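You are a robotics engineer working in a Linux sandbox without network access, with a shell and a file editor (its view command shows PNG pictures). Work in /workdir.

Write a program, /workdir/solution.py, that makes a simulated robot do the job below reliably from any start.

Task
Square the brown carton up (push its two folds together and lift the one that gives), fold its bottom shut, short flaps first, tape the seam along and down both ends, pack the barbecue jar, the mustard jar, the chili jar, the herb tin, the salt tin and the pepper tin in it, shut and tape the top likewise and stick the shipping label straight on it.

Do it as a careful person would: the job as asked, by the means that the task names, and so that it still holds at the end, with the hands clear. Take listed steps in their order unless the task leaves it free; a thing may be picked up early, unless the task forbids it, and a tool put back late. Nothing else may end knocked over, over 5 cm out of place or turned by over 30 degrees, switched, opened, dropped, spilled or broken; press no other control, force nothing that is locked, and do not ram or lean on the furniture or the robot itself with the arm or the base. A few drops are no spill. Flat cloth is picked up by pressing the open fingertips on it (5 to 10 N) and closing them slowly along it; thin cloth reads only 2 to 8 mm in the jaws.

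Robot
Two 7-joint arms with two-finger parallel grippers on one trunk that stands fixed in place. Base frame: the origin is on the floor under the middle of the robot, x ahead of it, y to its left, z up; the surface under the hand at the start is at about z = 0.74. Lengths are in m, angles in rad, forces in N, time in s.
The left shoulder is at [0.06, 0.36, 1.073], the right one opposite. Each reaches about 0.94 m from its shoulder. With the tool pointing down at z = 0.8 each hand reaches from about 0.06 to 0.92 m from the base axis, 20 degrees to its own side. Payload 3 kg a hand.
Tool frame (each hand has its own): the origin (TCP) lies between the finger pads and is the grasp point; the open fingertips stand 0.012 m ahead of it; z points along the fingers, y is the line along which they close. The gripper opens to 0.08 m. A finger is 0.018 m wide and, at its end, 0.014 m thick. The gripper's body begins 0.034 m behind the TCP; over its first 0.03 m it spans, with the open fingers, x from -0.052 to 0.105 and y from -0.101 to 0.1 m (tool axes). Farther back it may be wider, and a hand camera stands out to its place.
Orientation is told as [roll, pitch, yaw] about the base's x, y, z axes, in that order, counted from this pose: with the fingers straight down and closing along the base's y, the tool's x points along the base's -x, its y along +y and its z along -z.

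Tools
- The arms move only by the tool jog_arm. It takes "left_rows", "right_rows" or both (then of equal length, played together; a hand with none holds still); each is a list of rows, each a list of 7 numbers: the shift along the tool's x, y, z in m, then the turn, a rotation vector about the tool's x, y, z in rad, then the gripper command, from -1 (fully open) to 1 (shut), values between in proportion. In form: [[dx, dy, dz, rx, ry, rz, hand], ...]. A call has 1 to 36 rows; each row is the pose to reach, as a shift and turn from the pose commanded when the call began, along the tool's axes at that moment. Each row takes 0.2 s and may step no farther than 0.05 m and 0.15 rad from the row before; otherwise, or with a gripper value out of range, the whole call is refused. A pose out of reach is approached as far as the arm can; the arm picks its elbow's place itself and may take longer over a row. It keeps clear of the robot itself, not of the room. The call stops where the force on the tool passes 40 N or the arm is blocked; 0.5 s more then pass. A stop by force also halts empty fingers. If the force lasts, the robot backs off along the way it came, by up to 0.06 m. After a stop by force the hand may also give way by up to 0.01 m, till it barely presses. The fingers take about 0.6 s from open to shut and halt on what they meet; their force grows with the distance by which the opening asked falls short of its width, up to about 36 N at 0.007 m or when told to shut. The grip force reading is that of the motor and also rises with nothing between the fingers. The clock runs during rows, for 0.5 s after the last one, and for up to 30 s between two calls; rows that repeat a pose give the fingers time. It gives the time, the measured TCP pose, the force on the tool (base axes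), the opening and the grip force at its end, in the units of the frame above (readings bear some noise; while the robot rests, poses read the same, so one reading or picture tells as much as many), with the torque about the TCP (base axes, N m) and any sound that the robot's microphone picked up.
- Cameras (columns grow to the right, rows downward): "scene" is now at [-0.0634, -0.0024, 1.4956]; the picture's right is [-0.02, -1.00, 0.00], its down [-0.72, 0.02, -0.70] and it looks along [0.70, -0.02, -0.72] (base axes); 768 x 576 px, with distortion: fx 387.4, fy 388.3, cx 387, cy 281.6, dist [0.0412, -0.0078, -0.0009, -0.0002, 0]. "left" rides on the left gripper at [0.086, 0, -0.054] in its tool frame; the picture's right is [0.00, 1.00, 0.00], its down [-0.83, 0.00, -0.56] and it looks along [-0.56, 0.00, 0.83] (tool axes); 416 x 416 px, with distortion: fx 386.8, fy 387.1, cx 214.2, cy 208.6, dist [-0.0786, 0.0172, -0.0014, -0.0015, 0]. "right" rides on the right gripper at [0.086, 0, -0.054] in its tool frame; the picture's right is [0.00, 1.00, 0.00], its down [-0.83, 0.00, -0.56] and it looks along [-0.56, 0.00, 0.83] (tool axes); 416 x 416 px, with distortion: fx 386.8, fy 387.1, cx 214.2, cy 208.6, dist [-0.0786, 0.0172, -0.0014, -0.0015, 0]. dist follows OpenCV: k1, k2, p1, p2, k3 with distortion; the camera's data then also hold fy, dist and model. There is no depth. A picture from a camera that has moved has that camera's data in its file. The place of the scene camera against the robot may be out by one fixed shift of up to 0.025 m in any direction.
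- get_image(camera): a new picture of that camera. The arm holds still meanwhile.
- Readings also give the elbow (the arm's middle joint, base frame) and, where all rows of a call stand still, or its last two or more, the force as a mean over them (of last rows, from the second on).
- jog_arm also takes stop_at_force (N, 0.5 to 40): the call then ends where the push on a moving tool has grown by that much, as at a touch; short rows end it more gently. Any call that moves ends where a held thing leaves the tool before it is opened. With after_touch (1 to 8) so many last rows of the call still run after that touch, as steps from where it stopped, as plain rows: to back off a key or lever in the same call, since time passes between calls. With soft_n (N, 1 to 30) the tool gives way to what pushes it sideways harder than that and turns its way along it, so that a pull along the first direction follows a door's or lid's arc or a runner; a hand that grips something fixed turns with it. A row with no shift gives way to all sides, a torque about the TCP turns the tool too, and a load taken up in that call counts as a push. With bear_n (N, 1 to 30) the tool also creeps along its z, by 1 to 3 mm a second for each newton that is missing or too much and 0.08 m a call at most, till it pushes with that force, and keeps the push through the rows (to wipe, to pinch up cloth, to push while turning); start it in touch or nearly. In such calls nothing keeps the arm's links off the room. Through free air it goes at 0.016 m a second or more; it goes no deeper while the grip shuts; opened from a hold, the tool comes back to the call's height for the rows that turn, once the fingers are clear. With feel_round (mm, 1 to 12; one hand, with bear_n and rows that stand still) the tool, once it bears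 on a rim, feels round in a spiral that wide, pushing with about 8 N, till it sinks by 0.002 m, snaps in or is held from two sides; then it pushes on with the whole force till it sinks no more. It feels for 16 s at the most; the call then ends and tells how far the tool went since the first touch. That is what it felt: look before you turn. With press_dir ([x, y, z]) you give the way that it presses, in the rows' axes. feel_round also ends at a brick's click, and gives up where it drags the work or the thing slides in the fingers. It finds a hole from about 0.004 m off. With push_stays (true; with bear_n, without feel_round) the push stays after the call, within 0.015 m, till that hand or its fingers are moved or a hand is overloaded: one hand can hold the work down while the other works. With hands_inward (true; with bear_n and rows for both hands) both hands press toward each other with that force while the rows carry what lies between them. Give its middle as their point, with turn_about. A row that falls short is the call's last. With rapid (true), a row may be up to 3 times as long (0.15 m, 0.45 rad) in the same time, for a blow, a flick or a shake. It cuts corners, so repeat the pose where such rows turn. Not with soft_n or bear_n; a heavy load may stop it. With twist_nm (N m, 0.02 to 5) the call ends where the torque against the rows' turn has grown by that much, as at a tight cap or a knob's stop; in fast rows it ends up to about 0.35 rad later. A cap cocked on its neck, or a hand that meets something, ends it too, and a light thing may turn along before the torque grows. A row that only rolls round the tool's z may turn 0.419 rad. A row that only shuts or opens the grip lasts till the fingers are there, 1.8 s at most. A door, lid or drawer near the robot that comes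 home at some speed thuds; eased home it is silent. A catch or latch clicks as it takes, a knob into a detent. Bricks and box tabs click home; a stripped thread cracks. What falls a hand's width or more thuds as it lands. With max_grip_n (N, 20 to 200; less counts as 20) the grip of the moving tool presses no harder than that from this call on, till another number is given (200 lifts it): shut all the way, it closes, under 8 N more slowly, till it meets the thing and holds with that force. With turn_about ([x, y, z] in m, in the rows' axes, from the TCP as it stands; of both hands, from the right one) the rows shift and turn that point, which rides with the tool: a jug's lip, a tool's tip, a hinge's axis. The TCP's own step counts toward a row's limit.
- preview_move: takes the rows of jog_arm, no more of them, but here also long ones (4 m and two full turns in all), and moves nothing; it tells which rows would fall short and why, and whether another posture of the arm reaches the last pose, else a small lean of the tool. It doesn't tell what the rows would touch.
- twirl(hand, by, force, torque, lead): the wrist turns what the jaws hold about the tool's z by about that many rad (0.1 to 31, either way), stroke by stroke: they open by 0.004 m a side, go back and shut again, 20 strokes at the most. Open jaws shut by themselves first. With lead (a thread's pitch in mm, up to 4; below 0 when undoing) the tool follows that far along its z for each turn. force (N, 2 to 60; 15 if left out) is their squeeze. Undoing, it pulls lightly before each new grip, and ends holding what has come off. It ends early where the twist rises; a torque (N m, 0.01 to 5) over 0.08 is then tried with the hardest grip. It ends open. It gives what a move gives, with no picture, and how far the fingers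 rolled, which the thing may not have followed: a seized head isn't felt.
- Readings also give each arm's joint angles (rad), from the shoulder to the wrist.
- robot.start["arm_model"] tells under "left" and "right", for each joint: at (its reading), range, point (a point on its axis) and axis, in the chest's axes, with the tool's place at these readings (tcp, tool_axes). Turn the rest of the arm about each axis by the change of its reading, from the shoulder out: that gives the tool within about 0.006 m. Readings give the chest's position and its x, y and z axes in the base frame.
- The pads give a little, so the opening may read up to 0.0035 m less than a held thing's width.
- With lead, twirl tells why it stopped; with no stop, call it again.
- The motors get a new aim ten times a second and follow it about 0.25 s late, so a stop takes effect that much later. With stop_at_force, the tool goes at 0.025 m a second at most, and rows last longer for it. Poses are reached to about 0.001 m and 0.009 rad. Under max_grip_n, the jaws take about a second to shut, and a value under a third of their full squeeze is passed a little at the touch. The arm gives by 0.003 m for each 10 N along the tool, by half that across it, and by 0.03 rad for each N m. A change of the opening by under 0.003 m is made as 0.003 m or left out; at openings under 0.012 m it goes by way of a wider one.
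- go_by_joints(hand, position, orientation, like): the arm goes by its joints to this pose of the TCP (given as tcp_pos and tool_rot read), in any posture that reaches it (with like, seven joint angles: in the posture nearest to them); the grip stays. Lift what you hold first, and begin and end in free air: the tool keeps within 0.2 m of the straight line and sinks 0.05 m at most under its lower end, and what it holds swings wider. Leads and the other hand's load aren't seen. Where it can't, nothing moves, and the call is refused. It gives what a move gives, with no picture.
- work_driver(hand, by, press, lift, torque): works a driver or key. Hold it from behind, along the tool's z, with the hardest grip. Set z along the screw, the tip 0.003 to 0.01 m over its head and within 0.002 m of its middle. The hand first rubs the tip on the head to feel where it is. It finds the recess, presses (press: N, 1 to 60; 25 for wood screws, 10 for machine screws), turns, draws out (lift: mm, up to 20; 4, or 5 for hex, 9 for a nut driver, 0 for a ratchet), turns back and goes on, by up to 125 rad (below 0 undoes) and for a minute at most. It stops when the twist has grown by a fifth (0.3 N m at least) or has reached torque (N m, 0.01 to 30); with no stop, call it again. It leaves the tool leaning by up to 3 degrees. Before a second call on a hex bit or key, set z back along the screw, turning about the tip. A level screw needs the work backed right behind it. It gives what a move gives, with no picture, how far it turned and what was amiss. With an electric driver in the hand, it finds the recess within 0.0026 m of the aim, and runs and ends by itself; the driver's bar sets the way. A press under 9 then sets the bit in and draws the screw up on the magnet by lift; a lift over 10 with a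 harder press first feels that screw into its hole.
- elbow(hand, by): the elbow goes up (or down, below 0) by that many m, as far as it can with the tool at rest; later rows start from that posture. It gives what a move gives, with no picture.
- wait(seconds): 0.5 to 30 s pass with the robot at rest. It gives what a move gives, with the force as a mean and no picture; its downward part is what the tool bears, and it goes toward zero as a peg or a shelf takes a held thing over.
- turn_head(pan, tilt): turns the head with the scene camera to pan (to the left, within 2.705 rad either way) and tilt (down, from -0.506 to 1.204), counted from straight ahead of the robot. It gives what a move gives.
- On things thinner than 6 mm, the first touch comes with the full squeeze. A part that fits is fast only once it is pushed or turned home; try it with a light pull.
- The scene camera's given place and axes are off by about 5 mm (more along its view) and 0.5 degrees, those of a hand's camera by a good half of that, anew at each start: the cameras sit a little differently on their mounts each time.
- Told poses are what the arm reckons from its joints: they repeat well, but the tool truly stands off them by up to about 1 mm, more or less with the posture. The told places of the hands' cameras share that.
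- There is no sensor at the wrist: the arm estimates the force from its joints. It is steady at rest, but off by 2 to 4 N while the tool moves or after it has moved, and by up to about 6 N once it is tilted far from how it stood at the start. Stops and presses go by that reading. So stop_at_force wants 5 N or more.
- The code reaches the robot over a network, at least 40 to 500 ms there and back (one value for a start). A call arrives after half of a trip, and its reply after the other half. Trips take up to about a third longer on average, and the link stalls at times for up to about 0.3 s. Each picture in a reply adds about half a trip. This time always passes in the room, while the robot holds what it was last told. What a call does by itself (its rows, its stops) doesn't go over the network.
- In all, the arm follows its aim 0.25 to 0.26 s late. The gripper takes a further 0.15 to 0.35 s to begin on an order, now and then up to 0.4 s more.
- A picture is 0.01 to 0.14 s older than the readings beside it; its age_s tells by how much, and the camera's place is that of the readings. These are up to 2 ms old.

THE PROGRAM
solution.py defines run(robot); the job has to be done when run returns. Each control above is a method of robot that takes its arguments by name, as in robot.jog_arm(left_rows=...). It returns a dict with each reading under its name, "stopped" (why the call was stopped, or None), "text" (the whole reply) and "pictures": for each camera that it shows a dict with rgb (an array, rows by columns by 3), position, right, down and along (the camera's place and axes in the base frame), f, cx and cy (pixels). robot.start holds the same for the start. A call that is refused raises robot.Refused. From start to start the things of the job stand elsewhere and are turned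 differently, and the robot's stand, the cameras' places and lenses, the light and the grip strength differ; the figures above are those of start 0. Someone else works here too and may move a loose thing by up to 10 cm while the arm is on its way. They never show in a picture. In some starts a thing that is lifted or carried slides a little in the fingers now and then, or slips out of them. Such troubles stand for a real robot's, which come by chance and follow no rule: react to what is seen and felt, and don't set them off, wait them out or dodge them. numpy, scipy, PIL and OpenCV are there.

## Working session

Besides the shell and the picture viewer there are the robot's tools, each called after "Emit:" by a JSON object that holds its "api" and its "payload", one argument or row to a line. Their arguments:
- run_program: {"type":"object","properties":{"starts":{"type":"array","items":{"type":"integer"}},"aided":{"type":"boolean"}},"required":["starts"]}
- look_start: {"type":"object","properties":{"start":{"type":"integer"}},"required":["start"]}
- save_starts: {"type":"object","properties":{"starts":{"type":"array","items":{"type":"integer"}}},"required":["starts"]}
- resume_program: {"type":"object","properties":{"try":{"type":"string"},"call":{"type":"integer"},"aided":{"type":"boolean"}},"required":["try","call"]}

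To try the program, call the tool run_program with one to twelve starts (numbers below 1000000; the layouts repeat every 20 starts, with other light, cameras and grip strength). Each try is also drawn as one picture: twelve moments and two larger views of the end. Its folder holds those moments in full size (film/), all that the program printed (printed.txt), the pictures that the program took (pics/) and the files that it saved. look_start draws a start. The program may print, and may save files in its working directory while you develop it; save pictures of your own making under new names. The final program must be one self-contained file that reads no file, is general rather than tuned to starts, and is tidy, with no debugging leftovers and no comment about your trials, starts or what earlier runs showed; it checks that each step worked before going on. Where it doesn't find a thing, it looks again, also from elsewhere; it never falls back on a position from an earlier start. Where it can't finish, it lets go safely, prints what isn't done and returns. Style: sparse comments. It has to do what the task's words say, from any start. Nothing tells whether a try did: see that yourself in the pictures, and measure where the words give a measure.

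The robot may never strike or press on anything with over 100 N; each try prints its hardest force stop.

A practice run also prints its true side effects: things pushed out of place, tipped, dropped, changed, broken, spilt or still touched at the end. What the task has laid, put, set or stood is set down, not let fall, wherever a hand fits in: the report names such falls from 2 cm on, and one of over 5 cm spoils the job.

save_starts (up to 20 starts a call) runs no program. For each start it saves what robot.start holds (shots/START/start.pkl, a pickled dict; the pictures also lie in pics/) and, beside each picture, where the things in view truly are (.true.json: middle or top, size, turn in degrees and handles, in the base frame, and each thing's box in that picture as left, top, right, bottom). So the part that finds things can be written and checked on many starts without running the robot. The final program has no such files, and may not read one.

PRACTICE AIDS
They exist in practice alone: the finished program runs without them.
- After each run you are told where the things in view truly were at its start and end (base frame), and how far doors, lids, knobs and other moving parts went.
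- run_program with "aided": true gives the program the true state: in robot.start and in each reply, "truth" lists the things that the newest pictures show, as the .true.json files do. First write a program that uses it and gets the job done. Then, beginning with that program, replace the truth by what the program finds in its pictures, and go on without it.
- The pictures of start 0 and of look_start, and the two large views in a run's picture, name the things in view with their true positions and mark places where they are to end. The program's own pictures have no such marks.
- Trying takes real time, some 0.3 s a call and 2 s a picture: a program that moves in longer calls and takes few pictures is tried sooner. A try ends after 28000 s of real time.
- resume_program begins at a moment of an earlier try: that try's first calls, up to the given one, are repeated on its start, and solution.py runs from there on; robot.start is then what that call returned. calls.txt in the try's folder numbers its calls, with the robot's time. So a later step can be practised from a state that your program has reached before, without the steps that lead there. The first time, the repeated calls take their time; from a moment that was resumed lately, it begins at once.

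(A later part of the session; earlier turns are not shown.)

```bash
cd /workdir && cat dev/gun_lost.py && wc -l src/*.py && ls && ls -d runs/* 2>/dev/null | tail -15
```

```text
_tape=Job.tape
FIRST=[1]
def tape(self):
    if FIRST[0]:
        FIRST[0]=0; self.bot.sync(*HANDS); self.bot.w["right"]=SHUT; self.gun_home=Place(0.601,-0.394,8.5) if HOME is None else HOME
        raise Trouble("lost")
    self.recover_gun()
Job.tape=tape
HOME=None
  122 src/00_base.py
  206 src/10_bot.py
  121 src/20_poses.py
  176 src/28_view.py
   55 src/29_shapes.py
  103 src/30_eyes.py
  103 src/35_tape.py
  782 src/40_job.py
    9 src/90_run.py
  155 src/99_dev.py
 1832 total
__pycache__
build.py
dev
mk.sh
old
pics
runs
shots
solution.py
src
start0
tools
v
runs/073_start30
runs/074_start30
runs/075_start41
runs/075_start42
runs/075_start43
runs/075_start44
runs/075_start47
runs/075_start49
runs/075_start51
runs/075_start53
runs/075_start54
runs/075_start56
runs/075_start57
runs/075_start59
runs/076_start41
```

```bash
cd /workdir && cat src/00_base.py src/10_bot.py src/20_poses.py
```

```text
"""Erects, tapes, packs, shuts and labels a carton with two arms."""
import math
from functools import partial

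import cv2
import numpy as np
from scipy.spatial.transform import Rotation, Slerp

HANDS = ("left", "right")
X, Y, Z = np.eye(3)
OUTWARD = {"left": Y, "right": -Y}
ELBOW = 0.2  # third joint of the plain posture
TOOL_DOWN = np.diag([-1.0, 1.0, -1.0])
OPEN, SHUT = 0.08, 0.0
TIP, PAD = 0.011, 0.009  # TCP to the finger's end; half a finger's width
HAND_POINTS = np.array([(x, y * s, z) for s in (1, -1) for x, y, z in (
    *((x, y, z) for x in (-0.01, 0.01) for y, z in ((0.038, 0.011), (0.052, 0.011), (0.064, -0.018))),
    *((x, y, -0.035) for x in (-0.025, 0.025) for y in (0.04, 0.07, 0.1)),
    (-0.052, 0.016, -0.045), (0.074, 0.02, -0.05), (0.108, 0.02, -0.05))])

TABLE = 0.74
CARD, FLAP, WALL = 0.0037, 0.083, 0.101
HALF_L, HALF_W = 0.12, 0.085  # the carton's inside
FOLD = HALF_L + HALF_W
UPRIGHT, UPTURNED = 0.1052, 0.1897  # height of the shut end that faces up
ITEMS = {"barbecue jar": 0.074, "mustard jar": 0.074, "chili jar": 0.074,
         "herb tin": 0.058, "salt tin": 0.058, "pepper tin": 0.058}
STANDING, FLARED, OPENED = (0, 0, 0, 0), (-60, -60, 0, 0), (-60, -60, -67, -67)  # degrees inward: long, then short flaps
TUCKED, FOLDED, CLOSED = (-60, -60, 55, 55), (44, 44, 90, 90), (90, 90, 90, 90)
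ROLLER, ROLLER_R = np.array([-0.1745, -0.034, 0.0]), 0.012  # from the grasp, which lies close to the gun's heavy head
GUN_MID, GUN_LEAN = 0.029, 15  # leaning pads span more of the handle
GUN_SAG = 0.0055  # half of what the roller sinks in a weak grip, till the handle meets the camera
GUN_TAIL, GUN_SPAN = -0.102, 0.289  # a grasp at the handle's end, and from there to the roller's rim
GUN_POINTS = np.array([(a, b, 0.03) for a, b in ((-0.117, 0), (-0.06, 0), (0, 0.03), (0, -0.03), (0.03, 0.065), (0.068, 0.08),
                                                 (0.11, 0.06), (0.09, -0.035), (0.175, -0.046), (0.187, -0.03))])
LABEL_L, LABEL_W, FEEDER = 0.114, 0.076, 0.075


class Trouble(Exception):
    pass


def vec(*a):
    return np.array(a, float)


def norm(v):
    return float(np.linalg.norm(v))


def unit(v):
    return np.asarray(v, float) / norm(v)


def sin(deg):
    return math.sin(math.radians(deg))


def cos(deg):
    return math.cos(math.radians(deg))


def bearing(v):
    return math.degrees(math.atan2(v[1], v[0]))


def wrapped(deg):
    return (deg + 180) % 360 - 180


def turn(axis, deg):
    return Rotation.from_rotvec(unit(axis) * math.radians(deg)).as_matrix()


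def rotvec(R):
    return Rotation.from_matrix(R).as_rotvec()


def axes(z, x):
    z = unit(z)
    x = unit(x - (x @ z) * z)
    return np.column_stack([x, np.cross(z, x), z])


def down(yaw=0.0):
    return turn(Z, yaw) @ TOOL_DOWN


def blend(keys, steps):
    """Tuples between the keys, no farther apart than steps; the first key is left out."""
    out = []
    for a, b in zip(keys, keys[1:]):
        a, b = np.array(a, float), np.array(b, float)
        n = max(1, math.ceil(np.max(np.abs(b - a) / steps) - 1e-6))
        out += [a + (b - a) * k / n for k in range(1, n + 1)]
    return out


class Place:
    """A frame over the table: d ahead along the heading (degrees), side to its left, z from the height top."""

    def __init__(self, x, y, heading=0.0, top=0.0, flaps=None, fallen=False):
        self.x, self.y, self.heading = float(x), float(y), float(heading)
        self.top, self.flaps, self.fallen = top, flaps, fallen
        self.xy = vec(x, y)
        self.d, self.side = vec(cos(heading), sin(heading), 0), vec(-sin(heading), cos(heading), 0)

    def at(self, s=0.0, l=0.0, z=0.0):
        return vec(self.x, self.y, TABLE + self.top + z) + s * self.d + l * self.side

    def world(self, points):
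        return self.at() + points @ np.array([self.d, self.side, Z])

    def local(self, p):
        q = np.asarray(p, float)[..., :2] - (self.x, self.y)
        return q @ self.d[:2], q @ self.side[:2]

    def key(self):
        return self.x, self.y, self.heading

    def gap(self, other):
        return math.hypot(self.x - other.x, self.y - other.y)


class Arm:
    """Kinematics of one arm, in the base frame."""

    def __init__(self, start, hand):
        m = start["arm_model"][hand]
        chest, C = np.array(start["chest position"]), np.array(start["chest axes"]).T
        self.at, self.range = np.array(m["at"]), np.array(m["range"])
        self.point = np.array(m["point"]) @ C.T + chest
        self.axis = np.array([unit(C @ a) for a in m["axis"]])
        self.tcp = C @ m["tcp"] + chest
        self.tool = Rotation.from_matrix(C @ np.array(m["tool_axes"]).T).as_matrix()
        self.cross = [np.cross(np.eye(3), a) for a in self.axis]

    def chain(self, q):
        R, t, points, lines = np.eye(3), np.zeros(3), [], []
        for p, a, K, d in zip(self.point, self.axis, self.cross, q - self.at):
            points.append(R @ p + t)
            lines.append(R @ a)
            S = np.eye(3) + math.sin(d) * K + (1 - math.cos(d)) * K @ K
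            R, t = R @ S, R @ (p - S @ p) + t
        return R @ self.tcp + t, R @ self.tool, np.array(points), np.array(lines)

    def solve(self, p, R, q, rounds=40):
        """Joints for a pose, near q; the third one, which sets the elbow's place, stays as it is."""
        q = np.array(q, float)
        lo, hi = self.range.T + [[0.03], [-0.03]]
        lo[3] = 0.5  # a stretched elbow is singular
        for _ in range(rounds):
            pc, Rc, points, lines = self.chain(q)
            e = np.r_[p - pc, 0.3 * rotvec(R @ Rc.T)]
            if norm(e) < 3e-4:
                break
            J = np.vstack([np.cross(lines, pc - points).T, 0.3 * lines.T])
            W = np.clip(np.minimum(q - lo, hi - q) / 0.4, 0.02, 1) * (np.arange(7) != 2)
            dq = W * (J.T @ np.linalg.solve((J * W) @ J.T + 1e-4 * np.eye(6), e))
            q = np.clip(q + dq * min(1, 0.3 / max(np.abs(dq).max(), 1e-9)), lo, hi)
        return q, norm(e)

    def margin(self, q):
        return np.min(np.minimum(q - self.range[:, 0], self.range[:, 1] - q))

    def unwind(self, q, elbow=ELBOW):
        """Postures of the same tool pose, from q on until the third joint is at elbow."""
        p, R = self.chain(q)[:2]
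        way = [q]
        for third in np.linspace(q[2], elbow, math.ceil(abs(q[2] - elbow) / 0.1) + 1)[1:]:
            q, error = self.solve(p, R, q + vec(-1, 0, 1, 0, 0, 0, 0) * (third - q[2]), 15)
            if error > 0.002 or self.margin(q) < min(0.15, self.margin(way[0]) - 0.02):
                break
            way.append(q)
        return way

    def posture(self, p, R, elbow=ELBOW):
        def cost(q, e):
            return 100 * e + 0.3 * abs(q[4]) + 3 * max(0, 0.4 - self.margin(q))
        seeds = ((0, 0), (0, -2.2), (0, 1.6), (1.2, 0.6), (1.2, -1.8), (-1.2, 0.6), (-1.2, -1.8), (2.3, -1), (2.3, 1))
        return min((self.solve(p, R, [0.1, 0.2, elbow, 2.1, q5, 1.1, q7]) for q5, q7 in seeds), key=lambda r: cost(*r))[0]


class Bot:
    """Moves the hands through base-frame poses (position, axes, opening); a missing part stays as it is."""

    def __init__(self, robot):
        self.robot, self.last = robot, robot.start
        self.arm = {h: Arm(robot.start, h) for h in HANDS}
        self.p, self.R, self.w = {}, {}, {h: self.width(h) for h in HANDS}
        self.sounds = ""
        self.sync(*HANDS)

    def call(self, name, **kw):
        reply = getattr(self.robot, name)(**kw)
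        if "left_tcp_pos" in reply:
            self.last = reply
        self.sounds += "".join(line for line in reply["text"].splitlines() if "heard" in line)
        return reply

    def heard(self, sound):
        found, self.sounds = sound in self.sounds, ""
        return found

    def pos(self, h):
        return np.array(self.last[h + "_tcp_pos"], float)

    def rot(self, h):
        return Rotation.from_euler("xyz", self.last[h + "_tool_rot"]).as_matrix() @ TOOL_DOWN

    def joints(self, h):
        return np.array(self.last[h + "_joint angles"], float)

    def force(self, h):
        return np.array(self.last[h + "_contact_force"], float)

    def width(self, h):
        return self.last[h + "_grip_width"]

    def sync(self, *hands):
        for h in hands:
            self.p[h], self.R[h] = self.pos(h), self.rot(h)

    def wait(self, seconds):
        self.call("wait", seconds=seconds)

    def play(self, paths, may_stop=False, **kw):
        """Runs one pose a row; tells whether the move was stopped."""
        n = max(map(len, paths.values()))
        paths = {h: list(path) + [path[-1]] * (n - len(path)) for h, path in paths.items()}
        for i in range(0, n, 36):
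            rows = {h + "_rows": [[*(self.R[h].T @ (p - self.p[h])).tolist(), *rotvec(self.R[h].T @ R).tolist(),
                                   float(np.clip(1 - 2 * w / OPEN, -1, 1))] for p, R, w in path[i:i + 36]]
                    for h, path in paths.items()}
            reply = self.call("jog_arm", **rows, **kw)
            for h, path in paths.items():
                self.p[h], self.R[h], self.w[h] = path[i:i + 36][-1]
            if reply["stopped"] or "out of reach" in reply["text"]:
                self.sync(*paths)
                if not may_stop:
                    raise Trouble("a move fell short (%s)" % (reply["stopped"] or "out of reach"))
                return True
        return False

    def line(self, h, way, step, angle):
        p0, R0, w0 = self.p[h], self.R[h], self.w[h]
        rows = []
        for pose in way if isinstance(way, list) else [way]:
            pose = pose if isinstance(pose, tuple) else (pose,)
            p, R, w = (new if new is not None else old for new, old in zip(pose + (None, None), (p0, R0, w0)))
            rv = rotvec(R0.T @ R)
            n = max(1, math.ceil(norm(p - p0) / step), math.ceil(norm(rv) / angle))
            rows += [(p0 + (p - p0) * k / n, R0 @ Rotation.from_rotvec(rv * k / n).as_matrix(), w) for k in range(1, n + 1)]
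            p0, R0, w0 = p, R, w
        return rows

    def go(self, left=None, right=None, step=0.04, angle=0.13, **kw):
        """Straight lines to a pose or through a list of poses."""
        ways = {h: way for h, way in zip(HANDS, (left, right)) if way is not None}
        return self.play({h: self.line(h, way, step, angle) for h, way in ways.items()}, **kw)

    def shift(self, left=None, right=None, **kw):
        return self.go(*(None if by is None else self.p[h] + by for h, by in zip(HANDS, (left, right))), **kw)

    def grip(self, left=None, right=None, **kw):
        return self.go(*(None if w is None else [(None, None, w)] * 2 for w in (left, right)), **kw)

    def rise(self, z, hands=HANDS):
        low = {h: np.r_[self.p[h][:2], z] for h in hands if self.p[h][2] < z - 0.005}
        if low:
            self.go(**low)

    def swing(self, h, p, R, w):
        """Rows on a straight line, turning the way the joints would."""
        arm = self.arm[h]
        q0, q1 = arm.unwind(self.joints(h))[-1], arm.posture(p, R)
        f = np.linspace(0, 1, 9)
        Rs = [self.R[h]] + [arm.chain(q0 + (q1 - q0) * s)[1] for s in f[1:-1]] + [R]
        stride = norm(p - self.p[h]) / 8 / 0.045
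        cost = np.r_[0, np.cumsum([max(stride, norm(rotvec(a.T @ b)) / 0.14, 1e-3) for a, b in zip(Rs, Rs[1:])])]
        t = np.minimum(np.linspace(0, cost[-1], math.ceil(cost[-1]) + 1)[1:], cost[-1])
        turns = Slerp(cost, Rotation.from_matrix(Rs))(t).as_matrix()
        return [(self.p[h] + (p - self.p[h]) * s, Rk, w) for s, Rk in zip(np.interp(t, cost, f), turns)]

    def travel(self, left=None, right=None):
        """Through free air to poses that may be turned a long way; the hands keep apart while they turn."""
        goals = {h: (*goal, self.w[h])[:3] for h, goal in zip(HANDS, (left, right)) if goal is not None}

        def spread(p):
            lack = max(0.0, 0.3 - (p["left"][1] - p["right"][1]))
            return {h: p[h] + OUTWARD[h] * lack / len(goals) for h in goals} if lack > 0.01 else None

        start, end = spread(self.p), spread({**self.p, **{h: goal[0] for h, goal in goals.items()}})
        if start:
            self.go(**start)
        self.play({h: self.swing(h, end[h] if end else p, R, w) for h, (p, R, w) in goals.items()})
        for h in goals:
            self.settle(h)
        self.sync(*goals)
        self.go(**goals)

    def by_joints(self, h, p, R, q):
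        self.call("go_by_joints", hand=h, position=p.tolist(), like=q.tolist(),
                  orientation=Rotation.from_matrix(R @ TOOL_DOWN).as_euler("xyz").tolist())
        self.sync(h)

    def settle(self, h, elbow=ELBOW, slack=4):
        """Brings an elbow that has drifted back, in short steps so that the tool stays put."""
        way, p, R = self.arm[h].unwind(self.joints(h), elbow), self.p[h], self.R[h]
        if len(way) > slack:
            for k in np.linspace(0, len(way) - 1, math.ceil((len(way) - 1) / 6) + 1)[1:]:
                self.by_joints(h, p, R, way[round(k)])

    def elbows_up(self):
        for h in HANDS:
            _, shoulder, _, elbow, wrist = self.arm[h].chain(self.joints(h))[2][:5]
            line = unit(wrist - shoulder)
            if unit(np.cross(line, elbow - shoulder)) @ unit(np.cross(line, Z)) < cos(25):
                self.call("elbow", hand=h, by=0.3)

    def repose(self, h, p, R, elbow=ELBOW):
        self.by_joints(h, p, R, self.arm[h].posture(p, R, elbow))

    def bear(self, h, force, stays=False):
        """Presses straight down from a touch."""
        self.play({h: [(self.p[h], self.R[h], self.w[h])] * 4}, bear_n=force,
                  press_dir=(self.R[h].T @ -Z).tolist(), push_stays=stays)
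        self.sync(h)


def raised(pose, by):
    return (pose[0] + Z * by, *pose[1:])


def moved(pose, by):
    return (pose[0] + by, *pose[1:])


def fingers(tips, inward, lean, w=SHUT):
    """Fingers down, the camera outward, the hand leaning outward; tips is the middle of their ends."""
    R = axes(inward * sin(lean) - Z * cos(lean), -inward)
    return tips - R[:, 2] * TIP, R, w


def on_flap(hinge, inward, deg, r, lean, inside=False):
    """Shut fingers r from the hinge of a flap that is folded deg inward."""
    along, outer = Z * cos(deg) + inward * sin(deg), Z * sin(deg) - inward * cos(deg)
    R = fingers(hinge, inward, lean)[1]
    corner = PAD * abs(R[:, 0] @ outer)
    if inside:
        tips = hinge + r * along - outer * corner
    elif deg >= -lean:
        tips = hinge + r * along + outer * (CARD + corner)
    else:  # the flap's edge rides on the fingers' side
        tips = hinge + FLAP * along + outer * CARD + R[:, 0] * PAD + R[:, 2] * (FLAP - r)
    return fingers(tips, inward, lean)


def hinges(box, kind):
    """Hinge and inward direction of the left hand's flap and of the right hand's."""
    if kind == "long":
        return [(box.at(0, s * HALF_W, -CARD), -s * box.side) for s in (1, -1)]
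    return [(box.at(s * HALF_L, 0, -0.0072), -s * box.d) for s in (1, -1)]


def flap_arc(hinge, keys, inside=False):
    return [on_flap(*hinge, *k, inside) for k in [keys[0]] + blend(keys, (6, 0.01, 6))]


def closing(hinge, start, end):
    """A long flap's arc; the push is far from the hinge where it acts sideways."""
    return [on_flap(*hinge, deg, np.interp(deg, (-62, -10, 40), (0.068, 0.076, 0.056)), np.interp(deg, (-10, 40), (15, 42)))
            for deg in np.linspace(start, end, 2 + int(abs(end - start) / 6))]


def holding(box, deg):
    """The left hand, rolled to lay a finger on the near short flap and the end of its body on the far one.

    The finger follows the flap's arc by closing. Nearer to the hinge it bears harder, which keeps the empty carton from sliding."""
    r, far = (0.053, 0.062) if box.top == UPTURNED else (0.072, 0.07)
    s, z = r * sin(deg) - HALF_L - CARD / 2, r * cos(deg) - 0.0045
    span = far - s
    roll = math.degrees(math.asin(0.048 / span))
    half = span * cos(roll) - 0.099
    R = fingers(box.at(), -box.side, 10)[1] @ turn(X, roll)
    return box.at(s, 0.049, z) - R @ (PAD, -half, TIP), R, 2 * half


def squaring(flat, deg, press=0.0, firm=1.0):
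    """Both hands while the flat carton's walls stand at deg: the left one backs the fold that stays down."""
    u = -flat.side
    wall, out = u * cos(deg) + Z * sin(deg), u * sin(deg) - Z * cos(deg)
    squeeze = firm * np.interp(deg, [2, 6, 12, 25, 40, 80], [0.015, 0.015, 0.008, 0.004, 0.002, 0.0])
    fold = flat.at(0, FOLD - np.interp(deg, [2, 70], [0, 0.11]), CARD)

    lean = np.interp(deg, [42, 72], [0, 27])
    p, R, _ = fingers(fold + Z * (0.017 * sin(lean)), u, lean)
    p = p + R[:, 0] * PAD
    overlap = max((p + R @ corner - fold) @ out + CARD for corner in (vec(-PAD, 0, TIP), vec(-0.052, 0, -0.045)))
    left = p + u * (squeeze - (overlap / sin(deg) if deg > 50 else CARD * sin(deg))), R, 0.05

    lean = np.interp(deg, [20, 95], [8.6, 49])
    off = CARD * max(sin(lean), sin(deg - lean)) + 0.007 * max(0, sin(deg - lean - 90))
    p, R, _ = fingers(fold + u * (2 * HALF_L - squeeze) + wall * (2 * HALF_W - press), -u, -lean)
    return left, (p + R[:, 0] * (PAD + off) + R[:, 2] * np.interp(deg, [2, 20], [0.0045, 0.006]), R, 0.05)


def pinching(middle, across, half, roll, tilt, w):
    """Level hands with their fingertips on opposite walls, wrists raised; across points from left to right."""
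    poses = []
    for z in (across, -across):
        R = turn(across, roll) @ axes(z, Z) @ turn(Y, -tilt * cos(roll))
        poses.append((middle - z * (half + PAD * abs(sin(tilt * cos(roll)))) - R[:, 2] * TIP, R, w))
    return poses


def gun_pose(box, s, z, rise):
    """The gun with its roller at (s, z) over the seam and its handle rise degrees above the way back."""
    R = axes(box.side, Z * sin(rise) - box.d * cos(rise))
    return box.at(s, -GUN_SAG, z) - R @ ROLLER, R @ turn(Y, -GUN_LEAN), SHUT


def on_gun(gun, z, lean=GUN_LEAN):
    return gun.at(z=z), down(gun.heading) @ turn(Y, -lean)


def slot(name):
    """Jars stand in a row on the left, tins on the right; the middle ones come last."""
    k = list(ITEMS).index(name)
    return (-0.077, 0.077, 0.0)[k % 3], (0.044, -0.030)[k // 3]


def packing_lean(name):
    """Over the left row the hand leans so that its camera clears the flap."""
    return -20 if slot(name)[1] > 0 else 0


def packing(box, name, depth):
    """The hand sets an item down; at the ends it rolls inward to clear the wall, and the item rights itself."""
    s, l = slot(name)
    roll = np.sign(s) * (12 if "jar" in name else 15)
    up = Z * cos(roll) - box.d * sin(roll)
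    foot = box.at(s, l, (0.0072 if s else CARD) - box.top) + Z * 0.025 * abs(sin(roll))
    return foot + up * (ITEMS[name] - depth), axes(-up, box.side) @ turn(Y, -packing_lean(name))


def label_pose(p, heading, pitch, w):
    ahead = vec(cos(heading), sin(heading), 0)
    return p, axes(ahead * cos(pitch) - Z * sin(pitch), np.cross(Z, ahead)), w
```

```bash
cd /workdir && cat src/28_view.py src/29_shapes.py src/30_eyes.py
```

```text
# Log of red and of blue over green, with the table as white: under glare, in full; the tolerance; the brightness.
COLOURS = {"white": ((0.0, 0.03), (0.03, -0.04), 0.08, (0.5, 9)),
           "paper": ((0.0, 0.01), (-0.09, 0.08), 0.11, (0.62, 9)),
           "dark": ((0.02, 0.0), (-0.06, 0.1), 0.1, (0, 0.52)),
           "card": ((0.16, -0.23), (0.27, -0.42), 0.075, (0.05, 1.15)),
           "tape": ((0.33, -0.5), (0.44, -0.85), 0.09, (0.2, 1.2)),
           "barbecue jar": ((0.2, 0.02), (0.6, -0.11), 0.11, (0.1, 0.66)),
           "mustard jar": ((0.2, -0.95), (0.26, -2.2), 0.13, (0.4, 9)),
           "chili jar": ((0.75, -0.03), (1.35, -0.35), 0.18, (0.35, 9)),
           "herb tin": ((-0.22, -0.13), (-0.68, -0.5), 0.14, (0.15, 1.1)),
           "salt tin": ((-0.2, 0.3), (-0.55, 0.65), 0.15, (0.25, 9))}
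COLOURS["pepper tin"], COLOURS["red"] = COLOURS["dark"], COLOURS["chili jar"]


def lattice(*spans):
    return np.stack(np.meshgrid(*spans, indexing="ij"), -1).reshape(-1, len(spans)).astype(float)


def about(middle, reach, step):
    return middle + np.arange(-round(reach / step), round(reach / step) + 1) * step


def ring(s, l, z, r, degrees=range(0, 360, 15)):
    return np.array([(s + r * cos(a), l + r * sin(a), z) for a in degrees])


def whiteness(rgb):
    """The colour of the table, which is the brightest wide thing in view."""
    pixels = np.asarray(rgb, float).reshape(-1, 3)
    pixels = pixels[pixels[:, 2] >= np.percentile(pixels[:, 2], 75)]
    unclipped = pixels[pixels.max(axis=1) < 250]
    tint = np.median(unclipped if len(unclipped) > 500 else pixels, axis=0)
    return tint * np.median(pixels[:, 2]) / tint[2]


class View:
    """One picture without its distortion; hidden holds the corners of convex things that block the sight."""

    def __init__(self, picture, white, shift, hidden=()):
        self.focal, self.centre = vec(picture["f"], picture["fy"]), vec(picture["cx"], picture["cy"])
        self.axes = np.array([picture[k] for k in ("right", "down", "along")], float)
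        self.origin = np.array(picture["position"], float) + shift @ self.axes
        K = np.vstack([np.c_[np.diag(self.focal), self.centre], Z])
        rgb = np.asarray(picture["rgb"], np.float32)
        full = cv2.undistort(np.dstack([rgb, np.ones_like(rgb[..., 0])]), K, np.array(picture["dist"], float))
        self.rgb = cv2.GaussianBlur(full[..., :3], (0, 0), 0.8) / white.astype(np.float32) + 0.01
        self.tint = np.log(self.rgb[..., [0, 2]] / self.rgb[..., 1:2])
        self.seen = cv2.erode((full[..., 3] > 0.99) * (1 - self.cover(hidden)), np.ones((5, 5)), borderValue=0)
        self.layers, self.on_hand = {}, len(hidden) > 0

    def project(self, points):
        q = (points - self.origin) @ self.axes.T
        return q[..., :2] / np.maximum(q[..., 2:], 0.02) * self.focal + self.centre

    def cover(self, parts):
        mask = np.zeros(self.rgb.shape[:2], np.uint8)
        for part in parts:
            cv2.fillConvexPoly(mask, cv2.convexHull(self.project(part).round().astype(np.int32)), 1)
        return mask

    def layer(self, colours):
        """How well each pixel has one of the colours, from 0 to 1."""
        if colours not in self.layers:
            light, likes = self.rgb.max(axis=2), []
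            for name in colours.split(", "):
                a, b, tolerance, (low, high) = COLOURS[name]
                line, off = np.subtract(b, a), self.tint - a
                off = np.linalg.norm(off - np.clip(off @ line / (line @ line), 0, 1)[..., None] * line, axis=2)
                lit = np.clip(np.minimum(light - low, high - light) / 0.1 + 0.5, 0, 1) if low else np.clip((high - light) / 0.1 + 0.5, 0, 1)
                likes.append(lit / (1 + (off / np.hypot(tolerance, 0.01 / light)) ** 6))
            self.layers[colours] = np.max(likes, axis=0).astype(np.float32)
        return self.layers[colours]

    def pick(self, image, pixels):
        u, v = pixels.round().astype(int).T
        return image[np.clip(v, 0, image.shape[0] - 1), np.clip(u, 0, image.shape[1] - 1)].T

    def read(self, colours, points):
        """The layer at points in space; NaN where they are out of sight."""
        pixels = self.project(points)
        return np.where(self.pick(self.seen, pixels), self.pick(self.layer(colours), pixels), np.nan)

    def outline(self, parts):
        """Points on the rim of what the parts cover, as weights of their corners, and the rim's outward normals."""
        corners, first, mixes, normals = self.project(np.vstack(parts)), 0, [], []
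        for part in parts:
            hull = first + cv2.convexHull(corners[first:first + len(part)].astype(np.float32), returnPoints=False).ravel()
            first += len(part)
            for i, j in zip(hull, np.roll(hull, -1)):
                du, dv = corners[j] - corners[i]
                length = math.hypot(du, dv)
                n = math.ceil(min(length, 900) / 5) if length > 0.7 else 0
                mix = np.zeros((n, len(corners)))
                mix[:, j] = (np.arange(n) + 0.5) / max(n, 1)
                mix[:, i] = 1 - mix[:, j]
                mixes.append(mix)
                normals += [(dv / length, -du / length) for _ in range(n)]
        mix, normals = np.vstack(mixes), np.array(normals).reshape(-1, 2)
        beside = mix @ corners + 2.5 * normals
        keep = self.pick(self.cover(parts) * self.seen, beside) == 0
        return mix[keep], normals[keep]

    def edges(self, colours, pixels, normals, reach):
        """How far along each normal the colour ends, and how clearly."""
        if not len(pixels):
            return np.zeros((2, 0))
        steps = np.arange(-reach - 4, reach + 5)
        u, v = (pixels[:, None] + steps[:, None] * normals[:, None]).astype(np.float32).transpose(2, 0, 1)
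        like, seen, rgb = (cv2.remap(image, u, v, cv2.INTER_LINEAR) for image in (self.layer(colours), self.seen, self.rgb))
        drop = np.maximum(like[:, :-8] + like[:, 2:-6] - like[:, 6:-2] - like[:, 8:], 0) / 2 * seen[:, 8:] * seen[:, :-8]
        slope = np.linalg.norm(rgb[:, 2:] - rgb[:, :-2], axis=2)[:, 2:-2]
        k = np.argmax(drop * np.sqrt(slope[:, 1:-1]) / (1 + (steps[4:-4] / reach) ** 2), axis=1)
        rows = np.arange(len(k))
        a, b, c = (slope[rows, k + i] for i in range(3))
        return k - reach + np.clip((c - a) / np.maximum(2 * (2 * b - a - c), 1e-3), -1, 1), drop[rows, k]


def fit(views, colours, shape, start, spread, reaches=(24, 12, 6, 3)):
    """Changes the numbers of a shape till its outline lies on the colour's edges; also gives the share that does."""
    q, spread = np.array(start, float), np.array(spread, float)
    for reach in np.repeat(reaches, 2):
        parts = shape(*q)
        corners = np.array([np.vstack(parts)] + [np.vstack(shape(*(q + d))) for d in np.diag(spread * 0.01)])
        rows = []
        for view in views:
            mix, normals = view.outline(parts)
            pixels = mix @ view.project(corners)
            rates = ((pixels[1:] - pixels[0]) * normals).sum(axis=2).T / 0.01
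            rows.append(np.column_stack([*view.edges(colours, pixels[0], normals, reach), view.pick(view.seen, pixels[0]), rates]))
        rows = np.vstack(rows)
        (gaps, clear, seen), rates, step = rows.T[:3], rows[:, 3:], np.zeros(len(q))
        for scale in (reach, reach / 2, reach / 4):
            weight = (seen * clear ** 2 / (1 + ((gaps - rates @ step) / scale) ** 2) ** 2 / scale ** 2)[:, None] * rates
            step = np.linalg.solve(weight.T @ rates + np.eye(len(q)), weight.T @ gaps + (start - q) / spread)
        q += step * spread
    return q, seen @ ((clear > 0.3) & (abs(gaps - rates @ step) < 2)) / max(seen.sum(), 0.4 * len(seen), 10)


def placed(spots, points):
    """The points of a thing for each of its spots (x, y, heading)."""
    (a, b, z), (c, s) = points.T, (f(np.radians(spots[:, 2:])) for f in (np.cos, np.sin))
    return np.stack([spots[:, :1] + a * c - b * s, spots[:, 1:2] + a * s + b * c, TABLE + z + 0 * c], -1)


def locate(marks, spots):
    """The best of the spots for marks of (view, colours, wanted or not, points), and its score up to 1."""
    scores = []
    for view, colours, wanted, points in marks:
        like = view.read(colours, placed(spots, points))
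        scores.append(np.nan_to_num(like if wanted else 1 - like, nan=0.3).mean(axis=1))
    score = np.prod(scores, axis=0) ** (2 / len(marks))
    best = (score >= score.max() * 0.97) & (np.linalg.norm(spots[:, :2] - spots[score.argmax(), :2], axis=1) < 0.03)
    return Place(*spots[best].mean(axis=0)), float(score.max())


def fit_at(views, colours, shape, place, rest, spread, reaches=(24, 12, 6, 3)):
    return fit(views, colours, shape, (*place.key(), *rest), (0.03, 0.03, 8, *spread), reaches)


def search(views, colours, shape, guess, rest=(), spread=(), reach=0.14, turns=30, margin=0.01):
    """Fits a shape of (x, y, heading, *rest) at the guess or, failing that, anywhere within reach of it."""
    near = fit_at(views, colours, shape, guess, rest, spread)
    if near[1] > 0.75:
        return near
    marks, parts = [], shape(*guess.key(), *rest)
    for view in views:
        mix, normals = view.outline(parts)
        some = slice(None, None, len(mix) // 40 + 1)
        for wanted, by in ((True, -margin), (False, margin)):
            points = mix[some] @ np.vstack(parts) + normals[some] @ view.axes[:2] * by
            marks.append((view, colours, wanted, np.column_stack([*guess.local(points), points[:, 2] - TABLE])))
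    spots = lattice(about(guess.x, reach, margin), about(guess.y, reach, margin), about(guess.heading, turns, 10))
    far = fit_at(views, colours, shape, locate(marks, spots)[0], rest, spread, (12, 6, 3))
    return near if near[1] >= far[1] else far


PAD_OUTLINE = np.array([(x, y, 9.6) for x, y in ((8.2, 30), (8.2, -0.5), (0.2, -0.6), (-4, -0.5), (-7.6, 0.3), (-14, 2.8),
                                                  (-29, 9.1), (-29, 40))]) / 1000  # as the hand's camera sees it
FINGER = lattice((-0.012, 0.012), (-0.001, 0.03), (-0.03, 0.013))
TABLE_DEPTH, TABLE_HALF = 0.7, 0.7


def both(half):
    return -half, half


def flat_shape(x, y, heading):
    return [Place(x, y, heading).world(lattice(both(0.1362), both(FOLD - 0.002), (0.001, 0.0115)))]


def walls(*along):
    """Corners of the four walls, which meet at their inner faces."""
    return np.vstack([lattice(both(HALF_L + a), both(HALF_W + CARD - a), along) for a in (0, CARD)])


def tube_shape(x, y, heading, lean):
    l, z, s = walls(*both(0.1362)).T
    return [Place(x, y, heading).world(np.c_[s, l + z * sin(lean), z + HALF_W + CARD])]


def box_shape(top, x, y, heading, skew, *flaps):
    """The flaps are the left and the right long one, then the far and the near short one."""
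    parts = [walls(-top, -0.003)]
    long, short = (HALF_W, 0.002, HALF_L - 0.0025), (HALF_L, 0.0062, HALF_W - 0.0025)
    for inward, (off, below, half), deg in zip((-Y, Y, -X, X), (long, long, short, short), flaps):
        frame = [Z * cos(deg) + inward * sin(deg), Z * sin(deg) - inward * cos(deg), np.cross(Z, inward)]
        parts.append(lattice((0, 0.0857), both(CARD / 2), both(half)) @ frame - inward * (off + CARD / 2) - Z * below)
    return [Place(x, y, heading, top).world(part + part[:, 1:2] * X * sin(skew)) for part in parts]


def gun_shape(fallen, x, y, heading):
    """The red parts: the handle and the roll's hub. Fallen on its other side, the gun hides most of the hub."""
    if fallen:
        parts = ring(0.0677, -0.026, 0.054, 0.0352, range(205, 336, 13)), lattice((-0.117, -0.004), both(0.0104), (0.008, 0.038))
    else:
        parts = ring(0.0677, 0.026, 0.058, 0.0352), lattice((-0.117, 0.01), both(0.0104), (0.014, 0.046))
    return [Place(x, y, heading).world(part) for part in parts]


def label_shape(z, x, y, heading):
    return [Place(x, y, heading).world(lattice(both(LABEL_L / 2), both(LABEL_W / 2), [z]))]


def table_shape(x, y, heading):
    return [Place(x, y, heading).world(lattice((0, TABLE_DEPTH), both(TABLE_HALF), (-0.025, 0)))]


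def finger_shape(p, R, w, outline):
    return [p + (outline + Y * w / 2) * (1, s, 1) @ R.T for s in (1, -1)]


class Eyes:
    """Finds things in views; each finder gives None for a thing that it doesn't see."""

    def __init__(self, bot):
        self.bot = bot
        self.white, self.shifts = {}, {camera: [] for camera in ("scene", *HANDS)}

    def look(self, *cameras):
        return [self.view(camera) for camera in cameras]

    def view(self, camera, gauge=None):
        """The camera's true place is gauged on the outline of something known: a hand's on its open fingertips."""
        bot, hidden = self.bot, []
        picture = bot.call("get_image", camera=camera)["pictures"][camera]
        white, shifts = self.white.setdefault(camera, whiteness(picture["rgb"])), self.shifts[camera]
        if camera in HANDS:
            pose = bot.pos(camera), bot.rot(camera), bot.width(camera)
            hidden = finger_shape(*pose, FINGER)
            if pose[2] > 0.074 and len(shifts) < 9:
                gauge = "dark", finger_shape(*pose, PAD_OUTLINE), (0.004, 0.004, 0.006)
        if gauge:
            colours, parts, spread = gauge
            raw = View(picture, white, np.zeros(3))
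            shift, share = fit([raw], colours, lambda *by: [part - by @ raw.axes for part in parts], (0, 0, 0), spread)
            if share > 0.3 and norm(shift / spread) < 4:
                shifts.append((share, *shift))
        best = sorted(shifts)[len(shifts) // 2:] or [(0, 0, 0, 0)]
        return View(picture, white, np.median(best, axis=0)[1:], hidden)

    def gauged_scene(self, flat):
        return self.view("scene", ("card", flat_shape(*flat.key()), (0.012, 0.012, 0.012)))

    def table(self, views, guess):
        q, share = search(views, "white", table_shape, guess, reach=0.2, turns=20, margin=0.02)
        return Place(*q) if share > 0.25 else None

    def flat(self, views, guess):
        q, share = search(views, "card", flat_shape, guess, reach=0.3, turns=40, margin=0.02)
        return Place(*q) if share > 0.5 else None

    def tube(self, views, guess):
        q, share = search(views, "card", tube_shape, guess, [0], [8])
        return Place(*q[:3]) if share > 0.45 and abs(q[3]) < 15 else None

    def box(self, views, guess):
        """Where the outline doesn't fit the flaps that are expected, other angles are tried for each."""
        def fitted(how, place, flaps):
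            return how(views, "card, tape", partial(box_shape, guess.top), place, (0, *flaps), (2, *(15 if a < 88 else 1 for a in flaps)))

        def filled(q):
            return sum(np.sum((v.layer("card, tape") - 0.5) * v.seen * v.cover(box_shape(guess.top, *q))) for v in views)

        q, share = fitted(partial(search, turns=60), guess, guess.flaps)
        for k, deg in lattice(range(4), (-60, 0, 45, 90)) if share < 0.75 else ():
            other = fitted(fit_at, Place(*q[:3]), np.where(np.arange(4) == k, deg, q[4:]))
            if other[1] > share + 0.03 and filled(other[0]) > filled(q):
                q, share = other
        return Place(*q[:3], guess.top, q[4:]) if share > 0.55 else None

    def gun(self, views, guess, reach=0.16):
        q, share = search(views, "red", partial(gun_shape, False), guess, reach=reach, turns=90)
        return Place(*q) if share > 0.55 else None

    def dropped_gun(self, views, guess):
        (q, share), fallen = max(((search(views, "red", partial(gun_shape, fallen), guess, reach=0.28, turns=180), fallen)
                                  for fallen in (False, True)), key=lambda found: found[0][1])
        return Place(*q, fallen=fallen) if share > 0.55 else None

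    def label(self, views, guess, z=FEEDER, reach=0.16):
        q, share = search(views, "paper", partial(label_shape, z), guess, reach=reach, turns=50, margin=0.008)
        return Place(*q) if share > 0.5 else None

    def leaflet(self, views, guess):
        """By the pattern of its nine drawings; gives the middle of its lower edge."""
        drawings = np.vstack([lattice((0.156, 0.055, -0.05), (0.226, 0.139)), (-0.154, 0.228), (0.107, 0.05), (-0.1, 0.05)])
        paper = np.vstack([lattice((0.205, 0.106, 0.002, -0.102, -0.2), (0.226,)), lattice((0.205, -0.115, -0.155, -0.195), (0.139,)),
                           lattice((0.18, 0.03, -0.025, -0.18), (0.03, 0.07)), lattice((0.16, 0.055), (0.093, 0.183))])
        drawings = (drawings[:, None] + lattice(both(0.014), both(0.01))).reshape(-1, 2)
        l, up = np.vstack([drawings, paper, paper]).T
        bright = np.arange(len(l)) >= len(drawings)
        spots = lattice(about(guess.x, 0.2, 0.008), about(guess.y, 0.3, 0.008), about(guess.heading, 24, 4))
        view = views[0]
        blue = view.pick(view.rgb[..., 2], view.project(placed(spots, np.c_[up * sin(30), l, up * cos(30)])))
        match = (blue[:, bright].mean(axis=1) - blue[:, ~bright].mean(axis=1)) * bright.std() / (blue.std(axis=1) + 0.01)
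        return Place(*spots[match.argmax()]) if match.max() > 0.75 else None

    def item(self, views, name, spots, base=0.0):
        """By its lid, at one of the spots; the lid's far rim tells it from the body, which has the same colour."""
        view, z = views[0], base + ITEMS[name]
        away = np.degrees(np.arctan2(*(spots - view.origin[:2]).T[::-1]))
        lid = np.vstack([ring(0, 0, z, 0.019, range(0, 360, 30)), ring(0, 0, z, 0.008, range(0, 360, 90))])
        place, score = locate([(view, name, True, lid), (view, name, False, ring(0, 0, z, 0.032, range(-105, 106, 15)))], np.c_[spots, away])
        q, share = fit([view], name, lambda x, y: [ring(x, y, TABLE + z, 0.0247)], (place.x, place.y), (0.005, 0.005), (6, 3))
        return Place(*q) if score > 0.55 and share > 0.3 else None

    def taped(self, view, box, line):
        """The share of a line along the seam where the colour differs from that of the card on both sides."""
        pixels = view.project(box.world(line + vec(-0.048, 0.048, -0.015, -0.007, 0.007, 0.015)[:, None, None] * Y))
        colour = np.dstack([*view.pick(view.tint, pixels), 0.2 * np.log(view.pick(view.rgb[..., 1], pixels))])
        differs = np.linalg.norm(colour[2:, None] - colour[:2], axis=3).min(axis=1) > 0.08
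        return np.mean((differs * view.pick(view.seen, pixels[2:])).sum(axis=0) >= 2)
```

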